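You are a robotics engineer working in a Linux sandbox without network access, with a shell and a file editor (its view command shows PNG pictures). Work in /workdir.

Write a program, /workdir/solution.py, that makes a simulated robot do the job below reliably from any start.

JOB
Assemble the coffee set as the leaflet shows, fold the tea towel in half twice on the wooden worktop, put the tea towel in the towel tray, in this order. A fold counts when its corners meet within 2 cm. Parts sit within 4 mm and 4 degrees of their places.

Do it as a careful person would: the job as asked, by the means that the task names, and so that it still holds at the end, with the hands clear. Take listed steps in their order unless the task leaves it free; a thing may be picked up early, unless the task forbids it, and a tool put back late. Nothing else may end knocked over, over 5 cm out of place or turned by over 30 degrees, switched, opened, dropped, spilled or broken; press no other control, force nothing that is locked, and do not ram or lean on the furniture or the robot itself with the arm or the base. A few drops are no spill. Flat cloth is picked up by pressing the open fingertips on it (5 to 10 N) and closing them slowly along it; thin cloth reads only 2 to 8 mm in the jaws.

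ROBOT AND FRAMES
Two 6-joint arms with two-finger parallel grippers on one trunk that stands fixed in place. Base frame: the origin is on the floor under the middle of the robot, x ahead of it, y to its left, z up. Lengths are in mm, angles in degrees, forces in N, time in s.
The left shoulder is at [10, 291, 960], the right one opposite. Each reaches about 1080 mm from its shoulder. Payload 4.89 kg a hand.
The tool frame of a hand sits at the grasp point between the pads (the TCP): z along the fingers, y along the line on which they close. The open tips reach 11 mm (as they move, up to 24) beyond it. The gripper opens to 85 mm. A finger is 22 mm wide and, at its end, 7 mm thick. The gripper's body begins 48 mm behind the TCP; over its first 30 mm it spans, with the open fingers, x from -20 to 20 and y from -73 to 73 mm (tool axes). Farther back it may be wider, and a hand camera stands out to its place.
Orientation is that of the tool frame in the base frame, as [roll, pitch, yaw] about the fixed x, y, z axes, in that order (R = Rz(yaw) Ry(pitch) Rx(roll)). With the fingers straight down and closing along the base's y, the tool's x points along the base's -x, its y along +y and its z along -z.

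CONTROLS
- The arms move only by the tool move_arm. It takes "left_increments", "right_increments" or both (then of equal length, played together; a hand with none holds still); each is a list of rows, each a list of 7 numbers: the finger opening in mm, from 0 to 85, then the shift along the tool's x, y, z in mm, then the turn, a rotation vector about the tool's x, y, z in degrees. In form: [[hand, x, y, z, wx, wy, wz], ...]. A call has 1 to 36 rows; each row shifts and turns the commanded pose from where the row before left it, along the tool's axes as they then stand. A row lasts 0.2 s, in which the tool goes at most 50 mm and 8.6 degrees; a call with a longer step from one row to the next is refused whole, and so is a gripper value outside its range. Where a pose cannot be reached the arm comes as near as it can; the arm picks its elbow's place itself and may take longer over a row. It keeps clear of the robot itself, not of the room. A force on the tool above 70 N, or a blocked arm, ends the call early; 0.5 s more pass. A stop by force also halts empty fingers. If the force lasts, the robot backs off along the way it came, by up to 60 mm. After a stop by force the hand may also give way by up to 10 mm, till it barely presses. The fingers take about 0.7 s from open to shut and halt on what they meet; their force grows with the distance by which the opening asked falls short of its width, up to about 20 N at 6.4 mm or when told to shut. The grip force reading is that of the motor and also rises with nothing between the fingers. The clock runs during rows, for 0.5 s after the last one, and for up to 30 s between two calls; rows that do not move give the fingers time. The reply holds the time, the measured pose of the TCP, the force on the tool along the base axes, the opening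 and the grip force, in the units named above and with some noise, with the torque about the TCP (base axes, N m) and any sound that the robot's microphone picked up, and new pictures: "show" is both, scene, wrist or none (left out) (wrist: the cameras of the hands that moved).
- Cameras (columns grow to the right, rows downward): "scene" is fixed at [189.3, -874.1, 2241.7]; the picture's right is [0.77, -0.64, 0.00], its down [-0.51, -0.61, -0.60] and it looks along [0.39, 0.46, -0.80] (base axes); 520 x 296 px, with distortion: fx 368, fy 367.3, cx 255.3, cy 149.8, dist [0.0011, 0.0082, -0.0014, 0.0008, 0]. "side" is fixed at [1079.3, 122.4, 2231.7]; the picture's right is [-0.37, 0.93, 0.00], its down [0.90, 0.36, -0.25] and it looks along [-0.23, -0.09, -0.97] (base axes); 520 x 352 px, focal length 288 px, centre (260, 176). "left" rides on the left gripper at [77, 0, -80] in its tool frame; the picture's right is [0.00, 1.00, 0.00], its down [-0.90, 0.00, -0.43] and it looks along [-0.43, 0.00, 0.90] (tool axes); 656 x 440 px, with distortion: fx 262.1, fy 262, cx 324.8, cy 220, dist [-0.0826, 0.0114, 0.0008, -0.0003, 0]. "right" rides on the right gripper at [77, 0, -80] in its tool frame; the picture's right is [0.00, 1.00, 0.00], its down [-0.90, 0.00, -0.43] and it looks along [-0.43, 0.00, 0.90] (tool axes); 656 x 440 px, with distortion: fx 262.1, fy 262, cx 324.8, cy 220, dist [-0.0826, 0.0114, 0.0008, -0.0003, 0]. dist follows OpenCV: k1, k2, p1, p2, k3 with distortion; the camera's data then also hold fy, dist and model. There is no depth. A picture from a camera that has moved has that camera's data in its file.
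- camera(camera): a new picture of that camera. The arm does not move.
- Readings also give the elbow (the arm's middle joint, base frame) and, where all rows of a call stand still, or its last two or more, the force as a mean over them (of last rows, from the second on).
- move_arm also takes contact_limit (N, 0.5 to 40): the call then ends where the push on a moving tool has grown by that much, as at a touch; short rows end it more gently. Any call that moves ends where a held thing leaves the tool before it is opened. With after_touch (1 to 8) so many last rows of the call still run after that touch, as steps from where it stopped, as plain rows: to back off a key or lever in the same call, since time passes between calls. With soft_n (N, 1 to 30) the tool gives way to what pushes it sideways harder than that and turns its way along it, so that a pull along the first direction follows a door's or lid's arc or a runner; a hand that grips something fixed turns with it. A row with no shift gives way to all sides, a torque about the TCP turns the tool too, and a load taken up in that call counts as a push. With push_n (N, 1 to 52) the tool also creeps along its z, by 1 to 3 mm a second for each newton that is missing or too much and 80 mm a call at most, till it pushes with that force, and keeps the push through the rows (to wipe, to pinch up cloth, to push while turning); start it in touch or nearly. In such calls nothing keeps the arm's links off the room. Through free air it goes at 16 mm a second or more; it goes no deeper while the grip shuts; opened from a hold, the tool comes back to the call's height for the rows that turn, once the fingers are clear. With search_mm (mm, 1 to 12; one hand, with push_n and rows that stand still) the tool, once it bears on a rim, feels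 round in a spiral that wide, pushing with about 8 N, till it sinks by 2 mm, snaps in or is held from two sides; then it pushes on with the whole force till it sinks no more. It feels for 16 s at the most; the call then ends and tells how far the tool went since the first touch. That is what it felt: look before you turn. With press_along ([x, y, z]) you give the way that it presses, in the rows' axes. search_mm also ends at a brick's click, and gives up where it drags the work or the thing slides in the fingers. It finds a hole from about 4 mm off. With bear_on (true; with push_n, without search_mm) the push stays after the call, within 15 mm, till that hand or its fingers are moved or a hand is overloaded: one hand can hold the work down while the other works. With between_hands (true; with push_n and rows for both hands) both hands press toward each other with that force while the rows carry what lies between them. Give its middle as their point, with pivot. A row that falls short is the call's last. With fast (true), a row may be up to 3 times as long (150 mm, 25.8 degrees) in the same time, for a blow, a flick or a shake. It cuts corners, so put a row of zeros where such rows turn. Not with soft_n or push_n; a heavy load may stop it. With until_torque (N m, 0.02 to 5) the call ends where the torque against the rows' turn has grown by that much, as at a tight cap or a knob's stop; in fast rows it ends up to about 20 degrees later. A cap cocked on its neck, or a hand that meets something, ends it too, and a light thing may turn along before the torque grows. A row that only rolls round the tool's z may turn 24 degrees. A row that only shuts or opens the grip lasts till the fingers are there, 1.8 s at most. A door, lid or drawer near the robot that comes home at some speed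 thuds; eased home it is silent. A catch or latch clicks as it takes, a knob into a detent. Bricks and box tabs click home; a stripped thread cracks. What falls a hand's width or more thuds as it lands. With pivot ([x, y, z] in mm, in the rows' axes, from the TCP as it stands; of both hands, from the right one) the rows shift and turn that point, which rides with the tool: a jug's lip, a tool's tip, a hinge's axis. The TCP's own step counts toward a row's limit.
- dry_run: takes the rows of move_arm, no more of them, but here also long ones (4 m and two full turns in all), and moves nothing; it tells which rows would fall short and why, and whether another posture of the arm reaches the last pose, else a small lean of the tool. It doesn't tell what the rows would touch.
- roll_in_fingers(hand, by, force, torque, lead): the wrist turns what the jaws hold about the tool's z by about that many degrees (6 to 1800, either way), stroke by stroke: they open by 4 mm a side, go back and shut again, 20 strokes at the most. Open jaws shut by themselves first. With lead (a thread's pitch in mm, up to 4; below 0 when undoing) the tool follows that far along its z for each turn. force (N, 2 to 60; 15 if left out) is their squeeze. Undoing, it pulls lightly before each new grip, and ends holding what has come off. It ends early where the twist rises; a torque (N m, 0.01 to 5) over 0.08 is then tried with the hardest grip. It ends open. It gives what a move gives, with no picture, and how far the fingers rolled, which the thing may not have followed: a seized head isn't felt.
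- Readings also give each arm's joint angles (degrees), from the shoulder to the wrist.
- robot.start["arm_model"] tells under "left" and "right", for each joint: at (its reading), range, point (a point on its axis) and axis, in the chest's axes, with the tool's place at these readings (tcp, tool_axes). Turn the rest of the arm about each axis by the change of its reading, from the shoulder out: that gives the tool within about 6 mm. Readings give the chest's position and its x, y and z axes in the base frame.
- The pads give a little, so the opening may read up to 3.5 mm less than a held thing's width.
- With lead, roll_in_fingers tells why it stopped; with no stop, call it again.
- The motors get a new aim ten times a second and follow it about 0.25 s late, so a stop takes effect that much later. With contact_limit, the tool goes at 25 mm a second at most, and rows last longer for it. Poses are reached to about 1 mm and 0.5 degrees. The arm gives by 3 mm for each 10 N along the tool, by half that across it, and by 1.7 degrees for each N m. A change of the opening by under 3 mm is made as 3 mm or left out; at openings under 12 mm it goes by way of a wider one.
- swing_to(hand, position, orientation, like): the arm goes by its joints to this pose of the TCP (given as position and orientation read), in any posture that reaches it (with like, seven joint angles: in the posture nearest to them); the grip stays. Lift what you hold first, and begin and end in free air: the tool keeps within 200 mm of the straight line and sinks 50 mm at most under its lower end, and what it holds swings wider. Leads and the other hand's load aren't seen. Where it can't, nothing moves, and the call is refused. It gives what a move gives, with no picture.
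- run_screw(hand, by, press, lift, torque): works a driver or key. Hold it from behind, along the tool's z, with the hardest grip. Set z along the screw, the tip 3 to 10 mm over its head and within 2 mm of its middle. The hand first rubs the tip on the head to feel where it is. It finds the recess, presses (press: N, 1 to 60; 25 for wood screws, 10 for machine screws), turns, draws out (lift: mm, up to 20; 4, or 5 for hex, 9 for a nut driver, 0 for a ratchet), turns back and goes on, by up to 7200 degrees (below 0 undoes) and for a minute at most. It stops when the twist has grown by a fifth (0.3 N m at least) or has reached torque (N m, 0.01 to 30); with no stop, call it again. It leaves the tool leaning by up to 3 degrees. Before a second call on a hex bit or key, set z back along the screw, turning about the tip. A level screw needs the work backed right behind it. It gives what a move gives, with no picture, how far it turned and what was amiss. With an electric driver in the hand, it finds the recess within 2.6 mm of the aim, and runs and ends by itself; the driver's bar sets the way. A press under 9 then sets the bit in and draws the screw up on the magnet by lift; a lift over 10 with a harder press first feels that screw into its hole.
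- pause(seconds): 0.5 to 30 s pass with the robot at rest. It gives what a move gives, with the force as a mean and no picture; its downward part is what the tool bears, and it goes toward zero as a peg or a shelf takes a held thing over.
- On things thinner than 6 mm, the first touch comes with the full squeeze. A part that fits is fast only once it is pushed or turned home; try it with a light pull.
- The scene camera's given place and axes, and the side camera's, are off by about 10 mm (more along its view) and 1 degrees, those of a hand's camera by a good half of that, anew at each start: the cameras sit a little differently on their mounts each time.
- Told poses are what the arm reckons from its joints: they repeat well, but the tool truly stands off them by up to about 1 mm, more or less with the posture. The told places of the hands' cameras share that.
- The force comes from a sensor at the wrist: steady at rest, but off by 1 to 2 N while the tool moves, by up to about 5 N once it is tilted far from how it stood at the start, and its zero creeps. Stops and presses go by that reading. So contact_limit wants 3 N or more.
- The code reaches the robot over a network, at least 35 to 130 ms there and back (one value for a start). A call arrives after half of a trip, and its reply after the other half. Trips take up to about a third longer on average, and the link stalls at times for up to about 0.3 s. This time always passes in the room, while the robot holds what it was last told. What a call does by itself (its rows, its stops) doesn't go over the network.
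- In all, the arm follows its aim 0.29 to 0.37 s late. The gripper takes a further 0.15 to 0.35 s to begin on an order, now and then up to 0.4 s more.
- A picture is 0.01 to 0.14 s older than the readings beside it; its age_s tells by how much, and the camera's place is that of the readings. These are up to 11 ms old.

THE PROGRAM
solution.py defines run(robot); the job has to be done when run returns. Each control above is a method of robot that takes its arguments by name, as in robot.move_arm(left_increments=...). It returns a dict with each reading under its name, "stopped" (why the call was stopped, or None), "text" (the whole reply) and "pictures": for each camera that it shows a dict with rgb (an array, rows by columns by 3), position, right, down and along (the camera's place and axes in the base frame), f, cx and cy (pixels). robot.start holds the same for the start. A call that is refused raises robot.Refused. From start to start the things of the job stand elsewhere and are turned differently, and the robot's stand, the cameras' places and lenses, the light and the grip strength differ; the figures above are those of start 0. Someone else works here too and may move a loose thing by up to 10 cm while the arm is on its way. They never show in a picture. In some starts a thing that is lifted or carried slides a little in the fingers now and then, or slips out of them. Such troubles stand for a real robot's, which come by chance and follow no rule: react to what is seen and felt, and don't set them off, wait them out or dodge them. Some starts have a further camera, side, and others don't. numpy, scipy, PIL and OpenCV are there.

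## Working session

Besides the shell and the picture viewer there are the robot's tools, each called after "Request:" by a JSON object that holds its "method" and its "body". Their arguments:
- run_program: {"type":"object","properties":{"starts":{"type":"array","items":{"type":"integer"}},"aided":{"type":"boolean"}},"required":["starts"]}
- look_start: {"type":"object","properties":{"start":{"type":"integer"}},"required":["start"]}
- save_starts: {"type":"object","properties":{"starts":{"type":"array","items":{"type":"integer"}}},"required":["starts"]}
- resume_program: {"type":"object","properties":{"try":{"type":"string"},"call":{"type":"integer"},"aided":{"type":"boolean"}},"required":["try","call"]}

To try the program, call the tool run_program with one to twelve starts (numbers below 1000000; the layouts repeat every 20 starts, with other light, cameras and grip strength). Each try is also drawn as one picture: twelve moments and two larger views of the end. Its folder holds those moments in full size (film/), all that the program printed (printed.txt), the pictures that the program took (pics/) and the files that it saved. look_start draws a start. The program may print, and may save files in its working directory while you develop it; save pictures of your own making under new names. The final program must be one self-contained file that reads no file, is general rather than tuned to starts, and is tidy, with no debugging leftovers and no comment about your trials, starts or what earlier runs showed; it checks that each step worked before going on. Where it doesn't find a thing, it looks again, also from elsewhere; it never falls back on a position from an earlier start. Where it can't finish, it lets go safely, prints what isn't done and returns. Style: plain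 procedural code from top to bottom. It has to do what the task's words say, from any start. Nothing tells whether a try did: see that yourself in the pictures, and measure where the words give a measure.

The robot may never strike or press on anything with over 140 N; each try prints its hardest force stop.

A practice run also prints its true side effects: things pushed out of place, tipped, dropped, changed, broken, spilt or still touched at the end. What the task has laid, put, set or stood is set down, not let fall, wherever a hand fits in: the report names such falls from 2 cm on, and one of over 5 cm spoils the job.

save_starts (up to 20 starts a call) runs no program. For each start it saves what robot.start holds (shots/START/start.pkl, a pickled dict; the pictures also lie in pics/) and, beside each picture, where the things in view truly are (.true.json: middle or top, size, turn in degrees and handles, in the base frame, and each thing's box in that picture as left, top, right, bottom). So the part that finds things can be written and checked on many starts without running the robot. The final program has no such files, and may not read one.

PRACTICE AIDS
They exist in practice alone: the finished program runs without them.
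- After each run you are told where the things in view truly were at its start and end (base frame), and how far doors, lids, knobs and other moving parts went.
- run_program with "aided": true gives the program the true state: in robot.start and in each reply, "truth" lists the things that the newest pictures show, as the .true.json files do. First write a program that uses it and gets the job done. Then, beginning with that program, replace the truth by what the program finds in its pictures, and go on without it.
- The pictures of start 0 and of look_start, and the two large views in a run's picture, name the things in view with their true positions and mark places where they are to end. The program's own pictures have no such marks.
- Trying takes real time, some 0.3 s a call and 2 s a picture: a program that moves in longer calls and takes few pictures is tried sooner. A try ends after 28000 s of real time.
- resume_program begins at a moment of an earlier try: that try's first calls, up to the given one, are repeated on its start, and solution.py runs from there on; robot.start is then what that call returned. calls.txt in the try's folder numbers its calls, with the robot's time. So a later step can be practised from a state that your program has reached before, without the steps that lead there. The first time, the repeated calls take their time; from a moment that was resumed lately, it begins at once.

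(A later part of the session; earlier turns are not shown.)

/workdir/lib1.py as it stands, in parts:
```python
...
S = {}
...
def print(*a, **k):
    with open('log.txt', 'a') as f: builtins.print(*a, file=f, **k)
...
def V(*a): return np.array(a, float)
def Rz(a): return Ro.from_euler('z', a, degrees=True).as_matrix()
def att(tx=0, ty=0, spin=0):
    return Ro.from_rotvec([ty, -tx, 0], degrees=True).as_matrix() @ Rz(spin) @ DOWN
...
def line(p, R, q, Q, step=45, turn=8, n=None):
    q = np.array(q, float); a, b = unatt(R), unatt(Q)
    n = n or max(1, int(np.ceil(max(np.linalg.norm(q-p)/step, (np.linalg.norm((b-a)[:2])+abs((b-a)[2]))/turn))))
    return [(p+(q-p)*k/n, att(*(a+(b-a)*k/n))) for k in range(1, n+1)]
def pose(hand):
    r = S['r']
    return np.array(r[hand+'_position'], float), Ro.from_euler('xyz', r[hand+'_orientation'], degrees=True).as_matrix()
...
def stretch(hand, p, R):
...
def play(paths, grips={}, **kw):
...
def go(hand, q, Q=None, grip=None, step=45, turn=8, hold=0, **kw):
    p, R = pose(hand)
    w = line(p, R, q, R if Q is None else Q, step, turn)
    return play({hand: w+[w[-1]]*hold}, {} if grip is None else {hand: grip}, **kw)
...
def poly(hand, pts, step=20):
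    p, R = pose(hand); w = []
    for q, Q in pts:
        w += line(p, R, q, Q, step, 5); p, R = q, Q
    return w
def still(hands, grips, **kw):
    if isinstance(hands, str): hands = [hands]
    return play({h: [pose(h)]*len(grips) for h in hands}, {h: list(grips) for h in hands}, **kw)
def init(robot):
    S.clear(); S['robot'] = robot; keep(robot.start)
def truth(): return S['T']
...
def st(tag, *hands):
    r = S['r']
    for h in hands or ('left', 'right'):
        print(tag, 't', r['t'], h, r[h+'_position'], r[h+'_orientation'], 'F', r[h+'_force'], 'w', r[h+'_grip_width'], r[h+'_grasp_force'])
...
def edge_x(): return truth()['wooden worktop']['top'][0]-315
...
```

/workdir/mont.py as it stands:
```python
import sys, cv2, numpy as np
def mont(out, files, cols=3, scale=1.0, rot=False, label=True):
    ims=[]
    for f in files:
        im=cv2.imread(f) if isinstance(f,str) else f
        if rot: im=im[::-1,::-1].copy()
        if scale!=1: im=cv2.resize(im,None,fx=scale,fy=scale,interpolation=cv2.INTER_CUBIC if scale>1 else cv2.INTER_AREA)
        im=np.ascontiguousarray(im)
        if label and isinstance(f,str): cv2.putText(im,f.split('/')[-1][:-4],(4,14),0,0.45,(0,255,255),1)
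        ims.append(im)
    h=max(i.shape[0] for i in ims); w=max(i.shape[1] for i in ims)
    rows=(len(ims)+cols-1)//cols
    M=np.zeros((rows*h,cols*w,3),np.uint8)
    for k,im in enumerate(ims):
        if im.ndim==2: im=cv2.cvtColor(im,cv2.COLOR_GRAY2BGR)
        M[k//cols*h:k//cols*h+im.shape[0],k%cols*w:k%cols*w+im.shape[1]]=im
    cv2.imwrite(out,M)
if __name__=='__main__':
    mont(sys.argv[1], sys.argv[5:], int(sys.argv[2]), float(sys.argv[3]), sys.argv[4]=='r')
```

```bash
cd /workdir; for s in 15 35 55 75 95 115 135 155 175 195 215 235; do echo "== $s $(grep '^pinch t' runs/019_start$s/log.txt | awk '{printf "%s ",$(NF-1)}')"; grep -E '^# (variant|fold1|down2|fold2|pinch3|hang|rim|laid|end)|stopped' runs/019_start$s/log.txt; done
```

```text
== 15 1.9 2.9 2.9 1.9 3.6 
# variant 0 transferG {'asym': 1}
# fold1 c0(-13,-111,-5) c1(+5,+1,9) c3(-13,291,-5) c2-c3(-9,-2,1) top 16 max 9
# down2 c0(-14,-111,-5) c1(+6,+1,9) c2(+5,+12,29) c3(+19,+0,26) top 38 max 19
# fold2 c0(-13,-111,-6) c1(+0,+1,7) c2(+3,+0,7) c3(+9,+2,11) top 26 max 9
# pinch3 c0(-11,-114,-4) c1(+1,+1,9) c2(+5,-1,8) c3(+10,+2,12) top 25 max 10
# rim c0(98,295,1) c1(+3,-4,10) c2(+7,-6,5) c3(+8,+0,13) top 152 max 9
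# laid c0(98,375,5) c1(+4,+5,16) c2(+9,-1,14) c3(+8,+9,17) top 42 max 12
# end c0(98,376,5) c1(+4,+3,16) c2(+9,-2,14) c3(+8,+8,17) top 29 max 11
== 35 2.1 2.1 2.3 2.3 6.4 
# variant 1 transferG {'low': 1}
# fold1 c0(-13,-112,-4) c1(+6,+2,10) c3(-13,290,-5) c2-c3(-10,-3,1) top 16 max 10
# down2 c0(-17,-116,-8) c1(+6,+1,9) c2(+7,+11,28) c3(+22,+3,24) top 28 max 22
# fold2 c0(-16,-115,-11) c1(+1,+0,4) c2(+1,+1,6) c3(+13,+0,9) top 25 max 13
# pinch3 c0(-16,-98,-11) c1(+1,+1,4) c2(+1,+2,6) c3(+12,+3,9) top 28 max 12
# rim c0(77,299,1) c1(+6,+1,9) c2(+6,+1,11) c3(+16,+2,15) top 146 max 16
# laid c0(79,442,5) c1(+10,+11,17) c2(+11,+11,18) c3(+20,+14,17) top 62 max 24
# end c0(79,442,5) c1(+9,+12,16) c2(+11,+12,18) c3(+20,+15,17) top 63 max 25
== 55 2.0 2.4 2.4 2.0 8.3 
# variant 2 transferG {'o3': 50, 'd3': 36}
# fold1 c0(-13,-112,-5) c1(+4,+3,9) c3(-12,290,-3) c2-c3(-9,-1,4) top 16 max 9
# down2 c0(-12,-112,-3) c1(+6,+2,10) c2(+0,+9,29) c3(+15,+2,25) top 36 max 17
# fold2 c0(-11,-112,-5) c1(+0,+2,8) c2(-4,+1,10) c3(+5,+3,12) top 28 max 9
# pinch3 c0(-9,-95,-3) c1(+0,+2,9) c2(-3,+1,11) c3(+5,+5,13) top 27 max 9
# rim c0(102,296,1) c1(+2,-4,10) c2(+0,-6,11) c3(-2,+5,22) top 151 max 11
# laid c0(103,373,5) c1(+2,+5,16) c2(+0,+5,18) c3(-3,+21,20) top 42 max 21
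# end c0(103,374,5) c1(+2,+4,16) c2(+0,+5,18) c3(-3,+20,20) top 30 max 20
== 75 1.9 1.9 2.5 1.9 3.7 
# variant 3 transferG {'h': 70}
# fold1 c0(-14,-112,-5) c1(+8,+2,10) c3(-13,290,-4) c2-c3(-8,-2,3) top 16 max 8
# down2 c0(-16,-116,-9) c1(+5,+0,8) c2(+3,+12,29) c3(+17,+4,25) top 29 max 17
# fold2 c0(-15,-116,-11) c1(+1,+0,5) c2(-1,+3,6) c3(+10,+4,9) top 24 max 11
# pinch3 c0(-13,-99,-7) c1(+3,+1,8) c2(+2,+2,9) c3(+12,+5,12) top 25 max 13
# rim c0(86,260,1) c1(+8,-1,12) c2(+8,-4,13) c3(+14,+2,13) top 83 max 14
# laid c0(96,373,6) c1(+4,+9,16) c2(+9,+2,9) c3(+11,+14,15) top 40 max 18
# end c0(96,373,6) c1(+4,+9,16) c2(+9,+2,9) c3(+11,+13,15) top 28 max 17
== 95 1.9 1.9 2.2 1.9 6.7 
# variant 4 transferG {'o3': 40, 'd3': 22, 'asym': 1, 'h': 90, 'low': 1}
# fold1 c0(-14,-111,-6) c1(+9,+0,10) c3(-12,291,-3) c2-c3(-10,-4,2) top 16 max 11
# down2 c0(-18,-114,-10) c1(+6,-1,7) c2(+4,+9,29) c3(+21,-1,28) top 29 max 21
# fold2 c0(-17,-113,-13) c1(+2,-2,4) c2(+0,-5,6) c3(+12,-4,10) top 26 max 13
# pinch3 c0(-15,-115,-13) c1(+2,-1,5) c2(+0,-5,6) c3(+11,-3,10) top 29 max 11
# rim c0(71,270,1) c1(+11,-3,11) c2(+10,-7,13) c3(+17,+2,14) top 102 max 17
# laid c0(80,415,5) c1(+6,-2,16) c2(+10,-6,10) c3(+16,+7,16) top 45 max 17
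# end c0(80,415,5) c1(+6,-2,16) c2(+10,-6,10) c3(+16,+7,16) top 44 max 17
== 115 2.2 2.2 2.9 2.5 7.2 
# variant 5 transferG {'tilt': 25, 'o3': 44, 'd3': 28}
# fold1 c0(-13,-111,-4) c1(+9,+2,10) c3(-13,291,-3) c2-c3(-4,-2,9) top 16 max 9
# down2 c0(-15,-116,-7) c1(+8,+2,9) c2(+4,+10,27) c3(+15,+3,24) top 31 max 15
# fold2 c0(-13,-116,-11) c1(+2,+2,6) c2(-1,+2,7) c3(+4,+4,11) top 25 max 6
# pinch3 c0(-12,-116,-11) c1(+1,+2,6) c2(-2,+2,7) c3(+1,+7,11) top 24 max 7
# rim c0(89,279,1) c1(+9,-2,11) c2(+6,-3,13) c3(+4,+11,19) top 141 max 14
# laid c0(93,360,5) c1(+8,+2,17) c2(+6,+5,18) c3(+2,+21,19) top 38 max 21
# end c0(92,368,5) c1(+8,+1,17) c2(+6,+4,18) c3(+2,+20,19) top 24 max 20
== 135 2.0 2.0 2.4 4.3 4.8 
# variant 6 transferG {'o3': 56, 'd3': 40, 'asym': 1, 'low': 1}
# fold1 c0(-14,-111,-6) c1(+5,+1,9) c3(-12,291,-4) c2-c3(-9,-3,4) top 16 max 9
# down2 c0(-16,-115,-9) c1(+3,+0,7) c2(+2,+12,28) c3(+16,+4,24) top 28 max 16
# fold2 c0(-16,-114,-11) c1(+0,+0,4) c2(-2,+9,6) c3(+12,+0,5) top 24 max 17
# pinch3 c0(-14,-112,-10) c1(+1,+0,5) c2(-1,+8,6) c3(+13,-1,5) top 25 max 17
# rim c0(91,317,2) c1(+5,-12,20) c2(+4,-12,21) c3(+12,-13,20) top 152 max 18
# laid c0(96,461,5) c1(+3,+3,16) c2(+5,-5,12) c3(+12,-3,15) top 52 max 12
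# end c0(96,461,5) c1(+3,+3,16) c2(+5,-5,12) c3(+12,-3,15) top 51 max 12
== 155 2.1 2.1 2.8 2.1 1.8 
# variant 7 transferH {'gy': 100}
# fold1 c0(-13,-112,-5) c1(+8,+2,10) c3(-13,290,-4) c2-c3(-8,-3,4) top 16 max 9
# down2 c0(-15,-115,-5) c1(+11,+0,10) c2(+15,+13,24) c3(+39,+11,20) top 35 max 41
# fold2 c0(-16,-113,-8) c1(+4,-1,8) c2(+20,-11,1) c3(+40,-21,1) top 33 max 45
# pinch3 c0(-17,-112,-8) c1(+5,-1,8) c2(+21,-12,1) c3(+40,-22,1) top 33 max 46
# hang c0(-6,-118,2) c1(+46,+98,170) c2(+67,+22,68) c3(+69,+31,58) top 225 max 108
# rim c0(235,295,41) c1(+5,+130,157) c2(+146,-15,15) c3(+118,-3,1) top 219 max 202
# laid c0(231,306,43) c1(-37,+129,6) c2(+97,-39,23) c3(+119,-12,1) top 52 max 215
# end c0(231,305,43) c1(-31,+131,5) c2(+98,-37,17) c3(+119,-11,1) top 51 max 212
== 175 2.0 2.0 2.3 2.6 3.6 
# variant 8 transferH {'gy': 70}
# fold1 c0(-12,-112,-4) c1(+5,+3,10) c3(-14,290,-4) c2-c3(-6,-1,5) top 16 max 6
# down2 c0(-13,-118,-4) c1(+6,+2,10) c2(+1,+14,30) c3(+13,+8,26) top 36 max 15
# fold2 c0(-12,-118,-5) c1(+1,+2,8) c2(-4,+5,9) c3(+3,+9,12) top 26 max 9
# pinch3 c0(-13,-117,-4) c1(+2,+1,9) c2(-3,+4,11) c3(+4,+9,15) top 26 max 10
# hang c0(29,-76,214) c1(+14,-17,208) c2(+26,-27,219) c3(+46,-31,222) top 232 max 55
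# rim c0(225,384,208) c1(+14,-17,206) c2(+28,-29,218) c3(+49,-32,220) top 230 max 59
# laid c0(119,354,5) c1(+1,-1,17) c2(-2,+3,19) c3(+5,+7,26) top 47 max 9
# end c0(120,353,5) c1(+1,+0,16) c2(-1,+1,17) c3(+4,+7,21) top 43 max 8
== 195 3.5 1.9 2.6 1.6 3.5 
# variant 9 transferH {'gy': 40, 'top': 240}
# fold1 c0(-13,-112,-5) c1(+5,+3,9) c3(-14,290,-5) c2-c3(-8,-2,4) top 16 max 8
# down2 c0(-14,-109,-7) c1(+5,+2,9) c2(+3,+5,27) c3(+16,-2,23) top 31 max 16
# fold2 c0(-13,-108,-10) c1(-1,+1,5) c2(-2,-2,6) c3(+9,-2,9) top 30 max 11
# pinch3 c0(-15,-104,-6) c1(-1,-2,6) c2(+0,-6,9) c3(+10,-5,13) top 30 max 11
# hang c0(69,-103,247) c1(+8,-2,254) c2(+14,-7,255) c3(+21,-6,246) top 258 max 22
# rim c0(260,353,242) c1(+8,-2,249) c2(+14,-8,251) c3(+21,-7,242) top 253 max 22
# laid c0(112,361,16) c1(+3,-1,26) c2(+6,-6,29) c3(+17,-6,27) top 45 max 18
# end c0(111,361,5) c1(+2,-1,15) c2(+6,-7,11) c3(+17,-6,13) top 43 max 18
== 215 2.3 2.3 2.3 2.1 3.1 
# variant 10 transferH {'gy': 70, 't2': 30}
# fold1 c0(-13,-111,-4) c1(+4,+2,10) c3(-13,290,-4) c2-c3(-9,-1,3) top 16 max 9
# down2 c0(-10,-114,-4) c1(+4,+2,9) c2(+0,+13,27) c3(+14,+6,23) top 34 max 16
# fold2 c0(-11,-114,-4) c1(-1,+2,8) c2(-2,+5,10) c3(+6,+9,12) top 21 max 11
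# pinch3 c0(-12,-113,-3) c1(+0,+1,9) c2(-1,+4,11) c3(+6,+8,13) top 21 max 10
# hang c0(37,-85,216) c1(+11,-8,212) c2(+20,-16,217) c3(+34,-16,216) top 229 max 38
# rim c0(230,377,212) c1(+11,-11,209) c2(+20,-20,214) c3(+35,-22,213) top 226 max 41
# laid c0(112,359,7) c1(+7,-4,17) c2(+7,-3,20) c3(+18,+1,23) top 41 max 18
# end c0(112,357,5) c1(+5,-1,15) c2(+7,-1,15) c3(+16,+4,17) top 40 max 16
== 235 2.0 2.0 2.3 5.6 2.3 
# variant 11 transferH {'gy': 85, 't2': 55, 'drag': 10}
# fold1 c0(-13,-112,-4) c1(+7,+3,11) c3(-14,290,-4) c2-c3(-6,-2,6) top 16 max 8
# down2 c0(-16,-121,-8) c1(+5,+2,10) c2(+3,+14,29) c3(+16,+7,25) top 35 max 17
# fold2 c0(-15,-121,-10) c1(+1,+1,5) c2(-1,+3,7) c3(+5,+8,10) top 23 max 9
# pinch3 c0(-17,-120,-8) c1(+3,+1,7) c2(+1,+2,8) c3(+7,+8,11) top 23 max 11
# hang c0(44,-27,175) c1(-20,-33,194) c2(-14,-37,191) c3(-4,-55,198) top 227 max 55
# rim c0(231,446,174) c1(-24,-32,191) c2(-20,-41,190) c3(-11,-58,195) top 225 max 59
stopped short left 7 [686.7 439.7 945.8]
# laid c0(95,413,9) c1(+6,-12,5) c2(+14,-14,6) c3(+35,-47,5) top 44 max 59
stopped short left 11 [ 614.5  443.5 1008.8]
# end c0(72,411,10) c1(+6,-11,5) c2(+14,-12,6) c3(+36,-47,5) top 42 max 59
```

```bash
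cd /workdir; grep -E '^# (fold1|face|spine|down2|outl|outr)|^in|^pinch|^down' runs/019_start155/log.txt | cut -c1-140; grep -E '^# (face|spine)' runs/019_start*/log.txt | cut -c10-140; ls runs/019_start155/pics | tr '\n' ' '
```

```text
pinch t 21.2 left [840.7, 281.8, 935.2] [-179.8, -0.1, -90.2] F [0.1, -0.3, 8.1] w 2.1 45.2
pinch t 21.2 right [843.8, -88.5, 935.0] [-179.9, -0.4, 90.3] F [-2.0, 0.4, 7.8] w 2.1 44.3
# fold1 c0(-13,-112,-5) c1(+8,+2,10) c3(-13,290,-4) c2-c3(-8,-3,4) top 16 max 9
in t 41.0 right [548.4, 273.3, 921.0] [-107.8, 0.0, -89.8] F [-1.3, 0.6, 0.4] w 45.8 0.1
pinch t 48.5 right [548.3, 273.3, 920.9] [-107.8, 0.0, -89.7] F [-1.8, 0.4, 0.9] w 2.8 4.8
# face c0(-13,-112,-5) c1(+8,+2,10) c3(-13,290,6) c2-c3(-13,-3,12) top 16 max 13
pinch t 55.0 left [686.2, 274.0, 935.8] [179.5, 0.2, 90.0] F [2.9, -0.1, 7.3] w 2.1 44.5
# spine c0(-12,-108,-3) c1(+10,+1,11) c3(-13,290,6) c2-c3(-14,-3,12) top 16 max 14
down t 62.5 left [698.0, -95.3, 944.8] [179.3, 0.0, -90.0] F [-2.2, 1.5, 3.4] w 2.1 44.7
down t 62.5 right [561.2, -94.2, 937.8] [108.1, -0.1, 89.7] F [1.5, 0.6, 0.4] w 1.0 45.1
# down2 c0(-15,-115,-5) c1(+11,+0,10) c2(+15,+13,24) c3(+39,+11,20) top 35 max 41
# outl c0(-17,-113,-7) c1(+10,-1,9) c2(+16,+11,24) c3(+36,-3,17) top 32 max 36
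# outr c0(-16,-113,-8) c1(+4,-1,8) c2(+20,-11,1) c3(+40,-21,1) top 33 max 45
pinch t 86.1 left [548.5, -21.0, 921.6] [108.1, 0.0, 90.0] F [1.0, -2.0, 0.8] w 1.8 45.3
start115/log.txt:# face c0(-13,-111,-4) c1(+9,+2,10) c3(-12,290,5) c2-c3(-11,-1,9) top 16 max 11
start115/log.txt:# spine c0(-12,-109,-3) c1(+11,+3,11) c3(-12,290,5) c2-c3(-11,-1,9) top 16 max 11
start135/log.txt:# face c0(-14,-111,-6) c1(+6,+1,9) c3(-12,290,5) c2-c3(-14,-1,10) top 16 max 14
start135/log.txt:# spine c0(-11,-107,-3) c1(+7,+1,11) c3(-12,290,5) c2-c3(-14,-2,10) top 16 max 14
start15/log.txt:# face c0(-13,-111,-5) c1(+5,+1,9) c3(-13,290,5) c2-c3(-14,-2,11) top 16 max 14
start15/log.txt:# spine c0(-8,-106,-2) c1(+7,+2,12) c3(-13,290,5) c2-c3(-15,-2,11) top 16 max 15
start155/log.txt:# face c0(-13,-112,-5) c1(+8,+2,10) c3(-13,290,6) c2-c3(-13,-3,12) top 16 max 13
start155/log.txt:# spine c0(-12,-108,-3) c1(+10,+1,11) c3(-13,290,6) c2-c3(-14,-3,12) top 16 max 14
start175/log.txt:# face c0(-12,-112,-4) c1(+5,+3,10) c3(-13,290,5) c2-c3(-13,-1,10) top 16 max 13
start175/log.txt:# spine c0(-10,-108,-2) c1(+7,+3,11) c3(-13,290,5) c2-c3(-13,-1,10) top 16 max 13
start195/log.txt:# face c0(-13,-112,-5) c1(+5,+3,9) c3(-14,290,6) c2-c3(-13,-2,11) top 16 max 13
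start195/log.txt:# spine c0(-9,-107,-2) c1(+7,+3,11) c3(-14,290,6) c2-c3(-13,-1,10) top 16 max 13
start215/log.txt:# face c0(-13,-111,-4) c1(+4,+2,10) c3(-12,290,5) c2-c3(-14,-1,10) top 16 max 14
start215/log.txt:# spine c0(-7,-106,-1) c1(+7,+3,11) c3(-13,290,5) c2-c3(-14,-1,10) top 17 max 14
start235/log.txt:# face c0(-13,-112,-4) c1(+7,+3,11) c3(-13,290,6) c2-c3(-13,-1,10) top 16 max 13
start235/log.txt:# spine c0(-12,-112,-3) c1(+7,+4,11) c3(-13,290,6) c2-c3(-13,-1,10) top 16 max 13
start35/log.txt:# face c0(-13,-112,-5) c1(+6,+2,10) c3(-14,289,5) c2-c3(-14,-2,10) top 16 max 14
start35/log.txt:# spine c0(-11,-109,-2) c1(+9,+2,11) c3(-14,289,5) c2-c3(-14,-2,10) top 16 max 14
start55/log.txt:# face c0(-13,-112,-5) c1(+4,+3,9) c3(-12,290,5) c2-c3(-14,-1,10) top 16 max 14
start55/log.txt:# spine c0(-8,-106,-1) c1(+7,+3,11) c3(-12,290,5) c2-c3(-14,-2,10) top 17 max 14
start75/log.txt:# face c0(-14,-112,-5) c1(+8,+2,10) c3(-13,290,6) c2-c3(-14,-2,11) top 16 max 14
start75/log.txt:# spine c0(-11,-109,-3) c1(+9,+2,11) c3(-13,290,6) c2-c3(-14,-2,11) top 16 max 14
start95/log.txt:# face c0(-14,-111,-6) c1(+8,+0,10) c3(-11,291,6) c2-c3(-16,-5,12) top 15 max 17
start95/log.txt:# spine c0(-12,-108,-4) c1(+10,+0,11) c3(-11,291,6) c2-c3(-16,-5,12) top 16 max 17
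000_left.json 000_left.png 000_right.json 000_right.png 000_scene.json 000_scene.png 000_side.json 000_side.png 007_left.json 007_left.png 007_right.json 007_right.png 012_left.json 012_left.png 012_right.json 012_right.png 016_left.json 016_left.png 016_right.json 016_right.png 019_right.json 019_right.png 020_right.json 020_right.png 021_right.json 021_right.png 024_left.json 024_left.png 026_left.json 026_left.png 028_left.json 028_left.png 028_right.json 028_right.png 028_scene.json 028_scene.png 030_left.json 030_left.png 033_right.json 033_right.png 034_left.json 034_left.png 034_right.json 034_right.png 037_left.json 037_left.png 039_left.json 039_left.png 040_left.json 040_left.png 042_left.json 042_left.png 042_scene.json 042_scene.png 043_left.json 043_left.png 043_scene.json 043_scene.png 044_left.json 044_left.png 044_scene.json 044_scene.png 047_left.json 047_left.png 
```

```bash
cd /workdir; ls runs/002_start0/pics | grep png | tr '\n' ' '; cat shots/0/pics/000_right.true.json | head -c 3500; ls runs/002_start0
```

```text
000_left.png 000_right.png 000_scene.png 000_side.png 002_right.png 002_scene.png 003_right.png 004_right.png 005_right.png 007_right.png 008_right.png 009_right.png 011_right.png 012_right.png 013_right.png 015_right.png 016_right.png 017_right.png 019_right.png 020_right.png 021_right.png {"time_s": 0.0, "things": [{"name": "serving board", "centre": [790.0, -372.0, 916.0], "size": [160.0, 88.0, 13.0], "yaw": -84.0, "tilt": 0, "foot_top_z": [910.0, 923.0], "box": [428, 371, 457, 399]}, {"name": "tasting glass", "centre": [705.0, -215.0, 945.0], "size": [58.0, 58.0, 70.0], "yaw": 51.0, "tilt": 0, "foot_top_z": [910.0, 980.0], "box": [544, 334, 610, 389]}, {"name": "filter saucer", "centre": [912.0, -424.0, 919.0], "size": [80.0, 80.0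, 18.0], "yaw": -157.0, "tilt": 0, "foot_top_z": [910.0, 928.0], "box": [413, 406, 452, 433]}, {"name": "filter chamber", "centre": [664.0, -522.0, 936.0], "size": [52.0, 52.0, 52.0], "yaw": 176.0, "tilt": 0, "foot_top_z": [910.0, 962.0], "box": [389, 326, 432, 375]}, {"name": "filter press", "centre": [765.0, -549.0, 930.0], "size": [44.0, 44.0, 41.0], "yaw": -149.0, "tilt": 0, "foot_top_z": [910.0, 951.0], "box": [370, 367, 395, 398]}, {"name": "filter lid", "centre": [666.0, -414.0, 923.0], "size": [56.0, 56.0, 27.0], "yaw": 2.0, "tilt": 0, "foot_top_z": [910.0, 937.0]}, {"name": "milk pot", "centre": [814.0, -162.0, 932.0], "size": [38.0, 38.0, 44.0], "yaw": -63.0, "tilt": 0, "foot_top_z": [910.0, 954.0]}, {"name": "tea towel", "centre": [883.0, 91.0, 911.0], "corners": [[738.0, 292.0, 911.0], [720.0, -110.0, 911.0], [1021.0, -120.0, 911.0], [1039.0, 283.0, 911.0]], "top_z": 913.0, "own_corners": [[720.0, -110.0, 911.0], [1021.0, -120.0, 911.0], [1039.0, 283.0, 911.0], [738.0, 292.0, 911.0]], "lies_open": 1.0, "box": [584, 345, 664, 433]}, {"name": "wooden worktop", "top": [890.0, -9.0, 910.0], "size": [1172.0, 596.0], "yaw": -90.0}, {"name": "towel tray", "top": [823.0, 460.0, 914.0], "size": [242.0, 292.0], "yaw": -91.0}]}calls.txt
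film
film.png
pics
printed.txt
solution.py
```

```bash
cd /workdir; python3 mont.py tmp/a.png 3 0.8 r $(ls runs/002_start0/pics/0{02,03,04,05,07,08,09,11,12,13,15,16}_right.png)
```

```text
(no output)
```

View /workdir/tmp/a.png

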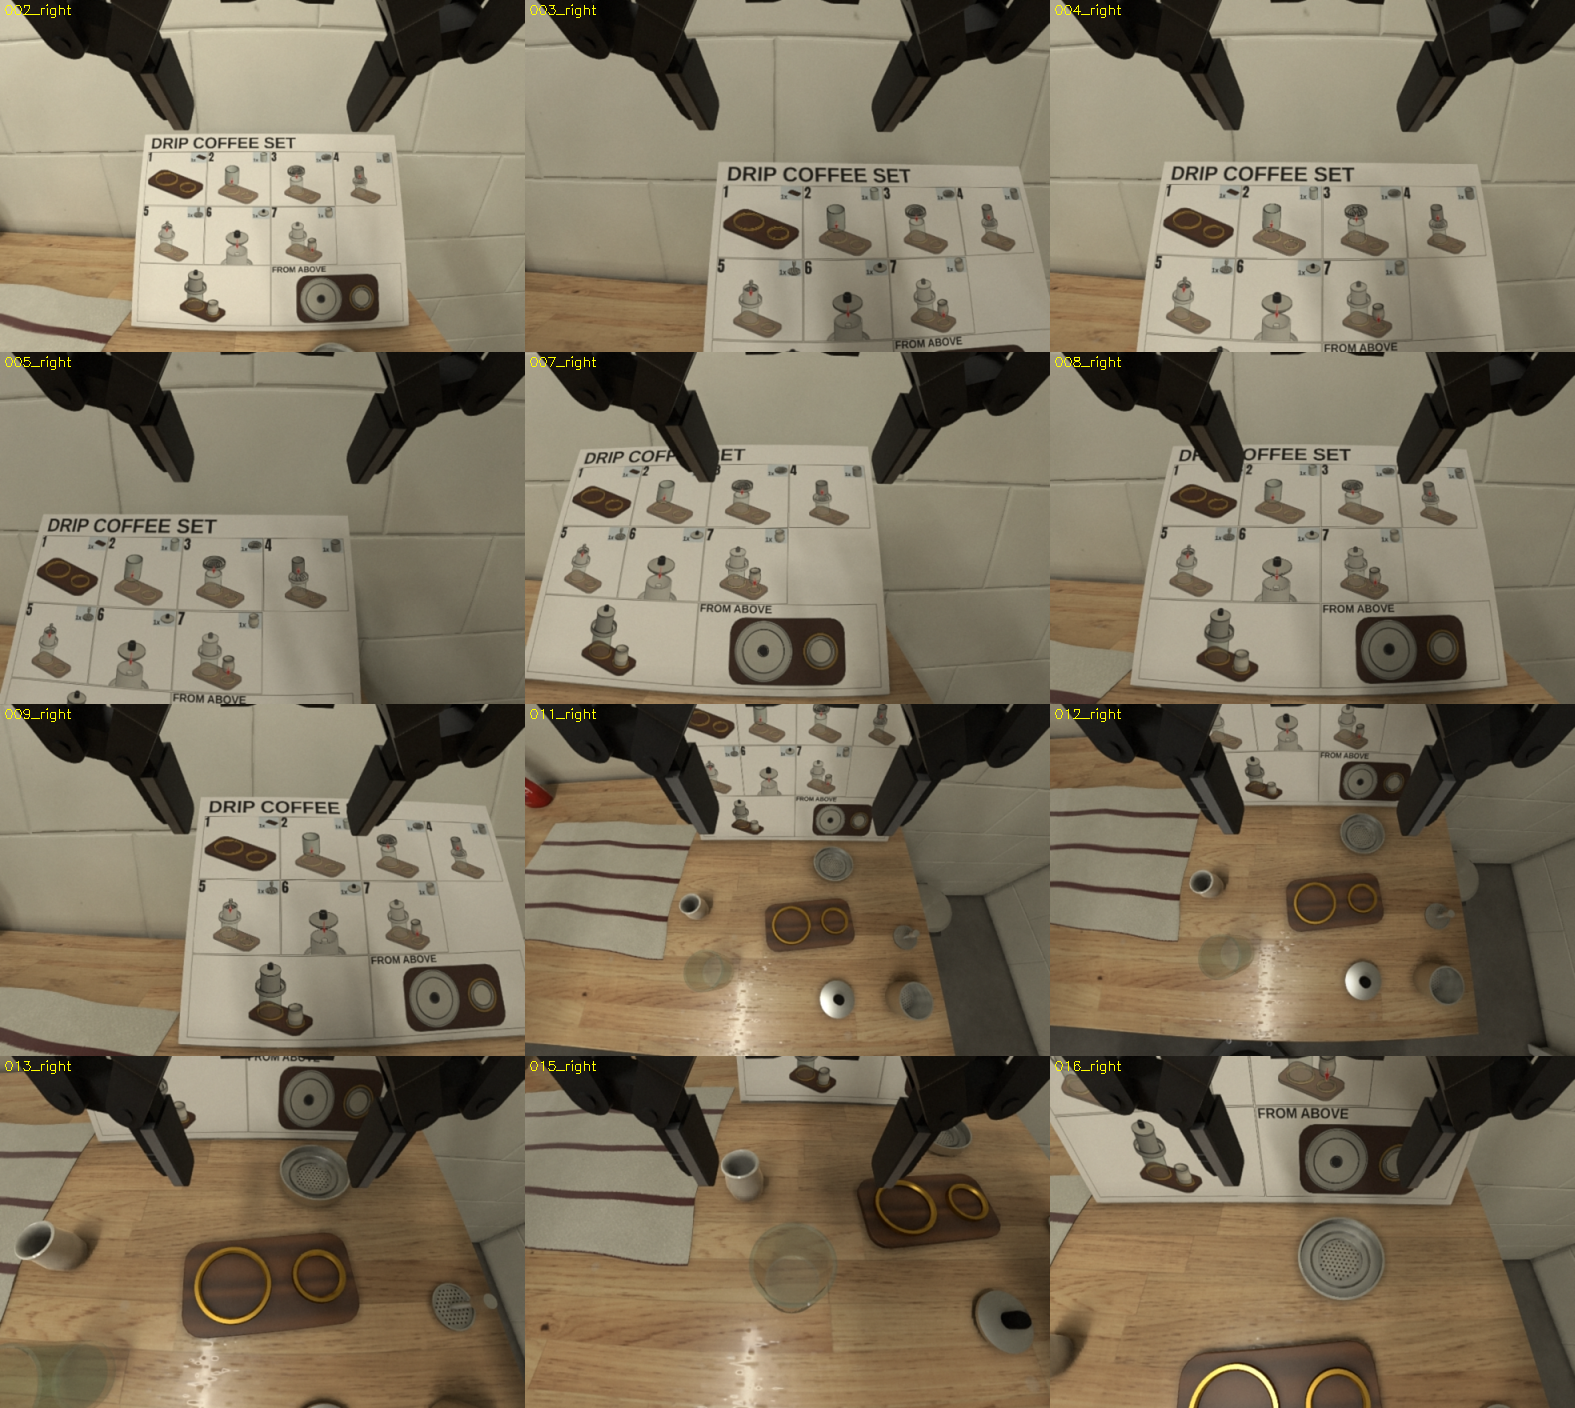

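```bash
cd /workdir; python3 mont.py tmp/a.png 2 1.2 r $(ls runs/002_start0/pics/0{17,19,20,21}_right.png); python3 - <<'EOF'
import cv2
a=cv2.imread('/workdir/runs/002_start0/pics/007_right.png')[::-1,::-1]
b=cv2.resize(a[110:440,0:470],None,fx=3.3,fy=3.3,interpolation=cv2.INTER_CUBIC)
cv2.imwrite('/workdir/tmp/b.png',b)
EOF
```

```text
(no output)
```

View /workdir/tmp/a.png

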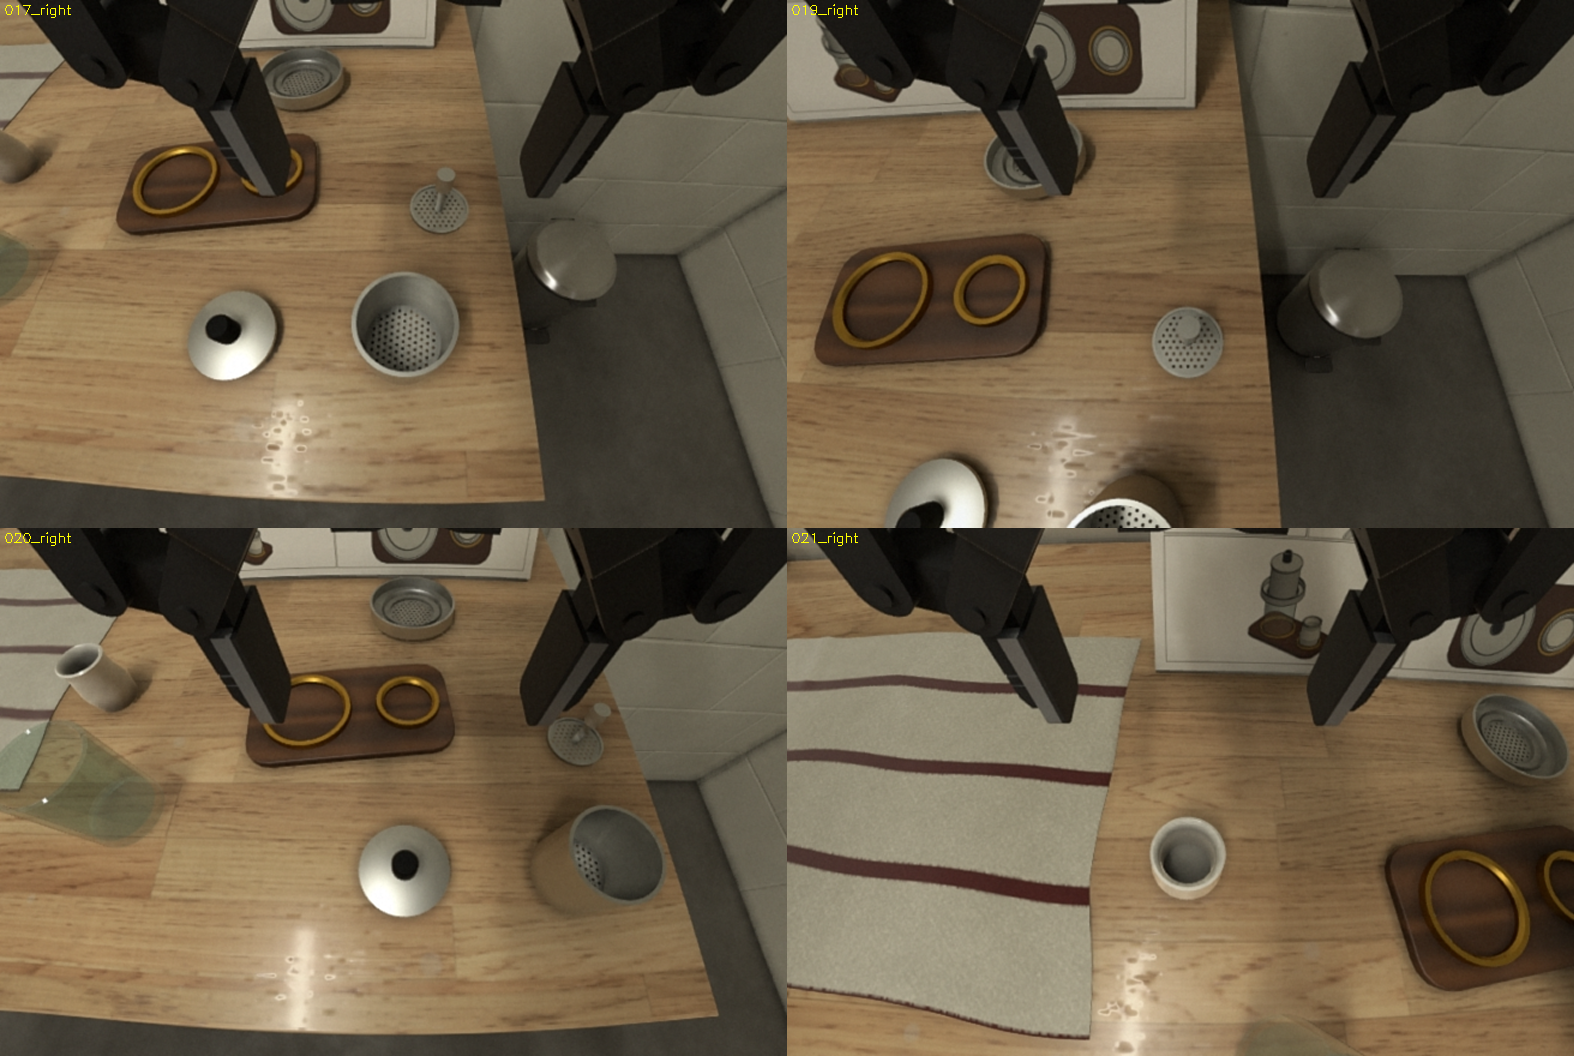

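View /workdir/tmp/b.png

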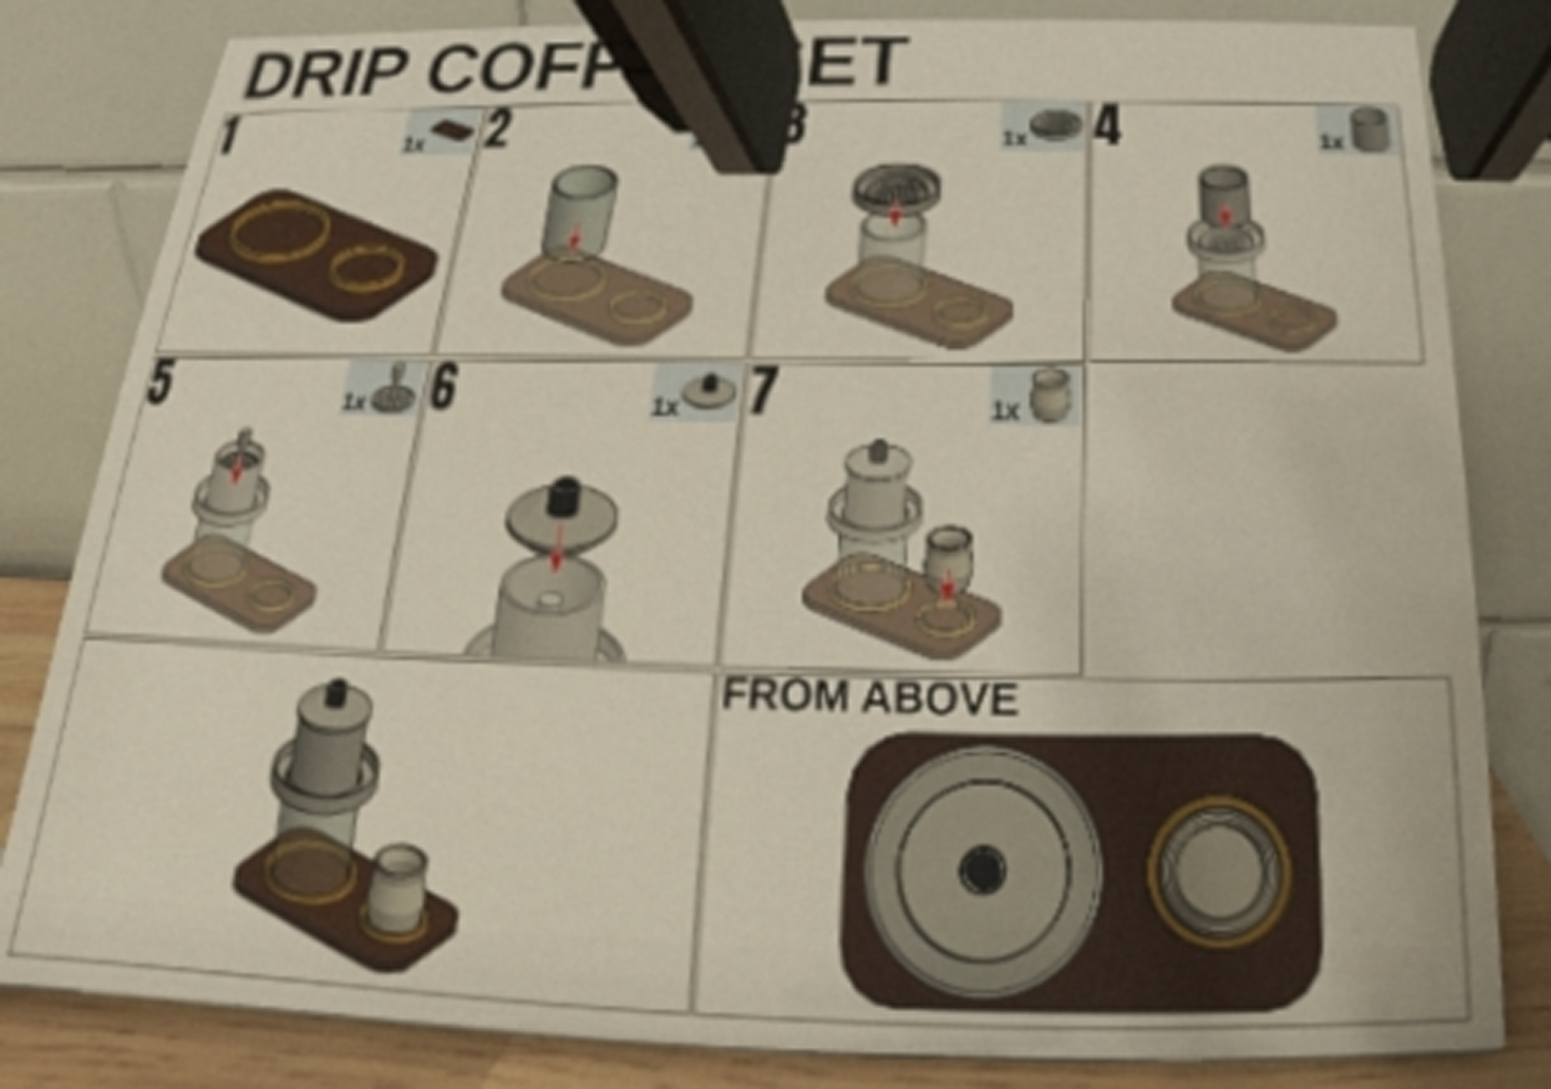

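```bash
cd /workdir; cat runs/002_start0/pics/013_right.json; cat > tmp/vis0.py <<'EOF'
import json,cv2,numpy as np
def load(f):
    d=json.load(open(f[:-4]+'.json')); d['rgb']=cv2.imread(f)[:,:,::-1].copy(); return d
def project(pic,P):
    R=np.array([pic['right'],pic['down'],pic['along']],float)
    q=(P-np.array(pic['position']))@R.T
    z=np.maximum(q[...,2],1); x=q[...,0]/z; y=q[...,1]/z
    k1,k2,p1,p2,k3=pic.get('dist',[0]*5); r=x*x+y*y; s=1+r*(k1+r*(k2+r*k3))
    return np.stack([pic['f']*(x*s+2*p1*x*y+p2*(r+2*x*x))+pic['cx'], pic.get('fy',pic['f'])*(y*s+p1*(r+2*y*y)+2*p2*x*y)+pic['cy']],-1)
def top(pic,c,z,half,res):
    a=np.arange(-half,half+1e-6,res)
    X,Y=np.meshgrid(c[0]-a,c[1]-a,indexing='ij')
    uv=project(pic,np.stack([X,Y,np.full_like(X,z)],-1)).astype(np.float32)
    return cv2.remap(pic['rgb'],uv[...,0],uv[...,1],cv2.INTER_CUBIC)
EOF
python3 - <<'EOF'
import sys; sys.path.insert(0,'/workdir/tmp')
from vis0 import *
p=load('/workdir/runs/002_start0/pics/013_right.png')
im=top(p,(790,-372),921,100,0.2)
M=cv2.getRotationMatrix2D((500,500),-6,1); im=cv2.warpAffine(im,M,(1001,1001))
im=np.ascontiguousarray(im[200:800,:,::-1])
for k in range(0,1001,50): cv2.line(im,(k,0),(k,12),(255,255,255),1); cv2.putText(im,str((k-500)//5),(k-10,28),0,0.4,(255,255,255))
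cv2.imwrite('/workdir/tmp/a.png',im)
EOF
```

```text
{"position": [749.1, -371.4, 1114.3], "right": [-0.002, 1.0, 0.0031], "down": [0.9045, 0.0004, 0.4264], "along": [0.4264, 0.0036, -0.9045], "f": 262.1, "cx": 324.8, "cy": 220.0, "fy": 262.0, "dist": [-0.0826, 0.0114, 0.0008, -0.0003, 0], "model": "radial", "age_s": 0.04}
```

View /workdir/tmp/a.png

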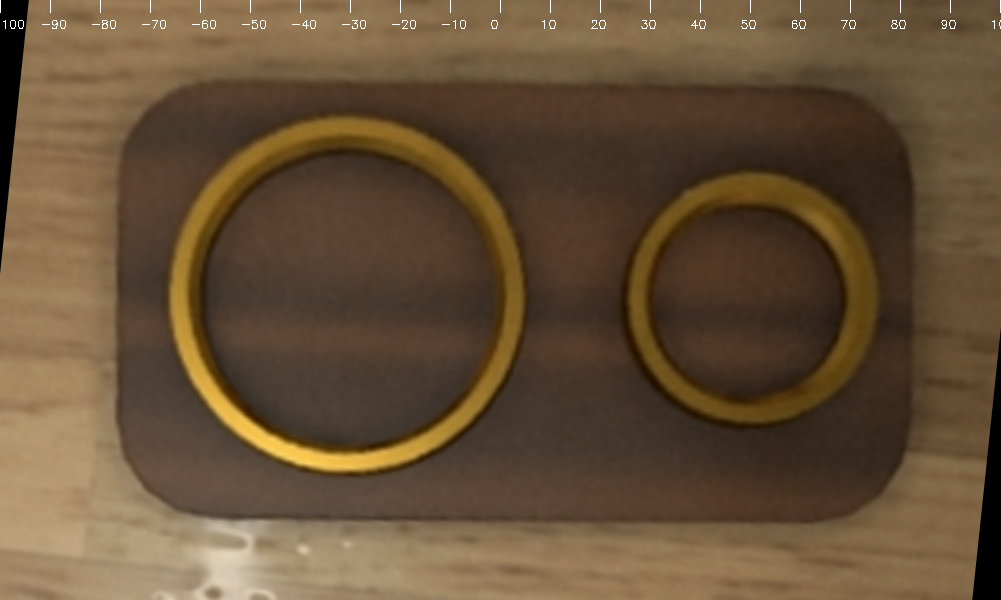

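```bash
cd /workdir; cat > asm1.py <<'EOF'
def tip_len(g): return np.interp(g, [0, 20, 36, 58, 72, 85], [24, 24, 22.5, 19, 15.5, 11])
def hull(g):
    t = tip_len(g); w = g/2
    boxes = [((-11, 11), (w, w+8), (t-20, t)), ((-13, 13), (w, w+18), (t-40, t-20)), ((-18, 18), (w, min(73, w+33)), (-48, t-40)),
             ((-20, 20), (0, min(73, w+38)), (-78, -48)), ((40, 102), (0, 35), (-120, -66))]
    P = [np.stack(np.meshgrid(*[np.linspace(*r, 4) for r in b]), -1).reshape(-1, 3) for b in boxes]
    a = np.linspace(0, np.pi, 9)
    P += [np.c_[42*np.cos(a), 45*np.sin(a), np.full(9, z)] for z in (-78, -110, -150)]
    P = np.vstack(P)
    return np.vstack([P, P*V(1, -1, 1)])
def room(p, Q, g, obstacles):
    P = p + hull(g) @ Q.T
    d = [(edge_x()+420+0.5*(P[:,2]-910)-P[:,0]).min()]
    for x, y, r, z in obstacles:
        d.append(np.hypot(np.maximum(np.hypot(P[:,0]-x, P[:,1]-y)-r, 0), np.maximum(P[:,2]-z, 0)).min())
    return min(d)
def tool(spin, tilt): return Rz(spin) @ att(tilt)
def best_spin(tip, tilt, width, g, rise, obstacles):
    best = None
    for s in range(-150, 151, 10):
        Q = tool(s, tilt); p = tip - Q[:,2]*tip_len(width)
        if max(stretch('right', p+V(0,0,z), Q) for z in (0, rise)) > 806: continue
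        d = room(p, Q, g, obstacles)
        score = min(d, 16) - abs(s)/40
        if best is None or score > best[0]: best = (score, s, d)
    return best
# name: grip width, opening, tip height over foot, radius, height, seat height over table
PARTS = {'tasting glass': (58, 80, 40, 29, 70, 9), 'filter saucer': (80, 85, 4, 40, 18, 73), 'filter chamber': (52, 74, 26, 26, 52, 84),
         'filter press': (12, 36, 29, 22, 41, 87), 'filter lid': (14, 36, 16, 28, 27, 130), 'milk pot': (38, 58, 14, 19, 44, 9)}
def where(n): return np.array(truth()[n]['centre'], float)*V(1,1,0)+V(0,0,910)
def rings():
    b = truth()['serving board']; u = Rz(b['yaw'])[:,0]
    return where('serving board')-33.5*u, where('serving board')+47.5*u
def shot(tag, hand='right', r=None):
    r = r or S['r']
    S.setdefault('shots', []).append(dict(tag=tag, hand=hand, pic=dict(r['pictures'][hand]), pose=pose(hand), truth=dict(truth()), w=r[hand+'_grip_width']))
def save_shots(): pickle.dump(S.get('shots', []), open('shots.pkl', 'wb'))
def look(tag, hand, cam, spin, tilt=0):
    Q = tool(spin, tilt)
    go(hand, V(*cam)-Q@V(77,0,-80), Q, grip=85, hold=1, show='wrist'); shot(tag, hand)
def survey():
    look('s0', 'right', (640,-400,1270), 0)
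    look('s1', 'right', (740,-470,1230), 75)
    look('s2', 'right', (620,-260,1200), 0, 12)
    look('s3', 'right', (740,-150,1230), -75)
    look('s4', 'right', (640,-80,1270), 0)
def describe(n):
    t = truth()[n]; a = rings()[n == 'milk pot']
    return '%s off(%+.1f,%+.1f) z%s tilt %s' % (n, *(where(n)-a)[:2], t['foot_top_z'], t['tilt'])
def assemble():
    stack = []; top = 923
    for k, (n, (w, g, zt, r, h, seat)) in enumerate(PARTS.items()):
        others = [(*where(m)[:2], PARTS[m][3], 910+PARTS[m][4]) for m in list(PARTS)[k+1:]]
        big, small = rings()
        stack = [(*big[:2], PARTS[m][3], 910+PARTS[m][5]+PARTS[m][4]) for m in list(PARTS)[:k]]
        board = [(*big[:2], 46, 923), (*small[:2], 40, 923)]
        dest = small if n == 'milk pot' else big
        top = max([923]+[o[3] for o in stack])
        over = 923 if n == 'milk pot' else top
        clear = max([923]+[o[3] for o in others])+10-910
        plans = []
        for tilt in range(0, 25, 2):
            lift = 11*np.sin(np.radians(tilt)) if zt < 20 else 0
            a = best_spin(where(n)+V(0,0,zt+lift), tilt, w, g, clear, others+stack+board)
            b = best_spin(dest+V(0,0,seat+zt+lift), tilt, w, w+12, over+25-910-seat, others+(stack if n == 'milk pot' else []))
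            if a and b: plans.append((a[0]+b[0]-tilt*0.4, tilt, a, b, lift))
        _, tilt, a, b, lift = max(plans)
        print('# plan', n, 'tilt', tilt, 'pick', a[1], round(a[2]), 'place', b[1], round(b[2]))
        Q1, Q2 = tool(a[1], tilt), tool(b[1], tilt)
        def tcp(foot, Q): return foot + V(0,0,zt+lift) - Q[:,2]*tip_len(w)
        def inward(p, Q):
            p = p.copy()
            while stretch('right', p, Q) > 804: p[:2] -= 3*(p-V(60,-420,0))[:2]/np.linalg.norm((p-V(60,-420,0))[:2])
            return p
        safe = max(top, 985)+45
        p0, Q0 = pose('right')
        hov = tcp(where(n), Q1); hov[2] = 910+h+75; hov = inward(hov, Q1)
        up = lambda p, Q, z: (inward(V(p[0], p[1], max(p[2], z)), Q), Q)
        play({'right': poly('right', [up(p0, Q0, safe), up(hov, Q1, safe), (hov, Q1)], 40)+[(hov, Q1)]}, {'right': 85}, show='wrist'); shot('hover '+n)
        p = tcp(where(n), Q1)
        pre = V(p[0], p[1], 910+h+8+tip_len(g))
        go('right', pre, Q1, grip=g, step=25)
        go('right', p, Q1, step=10, contact_limit=5, show='wrist'); shot('around '+n); st('around', 'right')
        still('right', [max(w-8, 0)]); st('grip', 'right')
        q = tcp(dest+V(0,0,over+14-910), Q2)
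        zc = tcp(V(0,0,max(top, 910+clear)+14), Q1)[2]
        play({'right': poly('right', [(p+V(0,0,clear), Q1), up(p, Q1, zc), up(q, Q2, zc), (q, Q2)], 25)+[(q, Q2)]}, show='wrist'); shot('over '+n); st('over', 'right')
        go('right', tcp(dest+V(0,0,seat-8), Q2), Q2, step=4, contact_limit=4, show='wrist'); st('down', 'right'); shot('down '+n)
        foot = pose('right')[0][2]-tcp(V(0,0,0), Q2)[2]
        print('# seat', 'foot %.1f' % (foot-910), 'w', S['r']['right_grip_width'], 'F', S['r']['right_force'], describe(n))
        still('right', [min(85, w+(5 if n == 'filter press' else 12))])
        p = pose('right')[0]
        hov = inward(V(p[0], p[1], 910+seat+h+70), Q2)
        play({'right': poly('right', [(p+V(0,0,h-zt+20), Q2)], 12)+line(p+V(0,0,h-zt+20), Q2, hov, Q2, 20)+[(hov, Q2)]})
        still('right', [85], show='wrist'); shot('after '+n)
        print('# after', 't', S['r']['t'], describe(n))
EOF
cat > body.py <<'EOF'
def run(robot):
    init(robot)
    try:
        survey()
        assemble()
        p, Q = pose('right'); go('right', V(min(p[0], 760), p[1], 1160), Q, step=30)
        look('e0', 'right', (640,-330,1270), 0)
        print('# final', [describe(n) for n in PARTS])
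    except Exception as e: print('# end', traceback.format_exc())
    save_shots()
EOF
cat lib1.py asm1.py body.py > solution.py; python3 -c "import solution"
```

```text
(no output)
```

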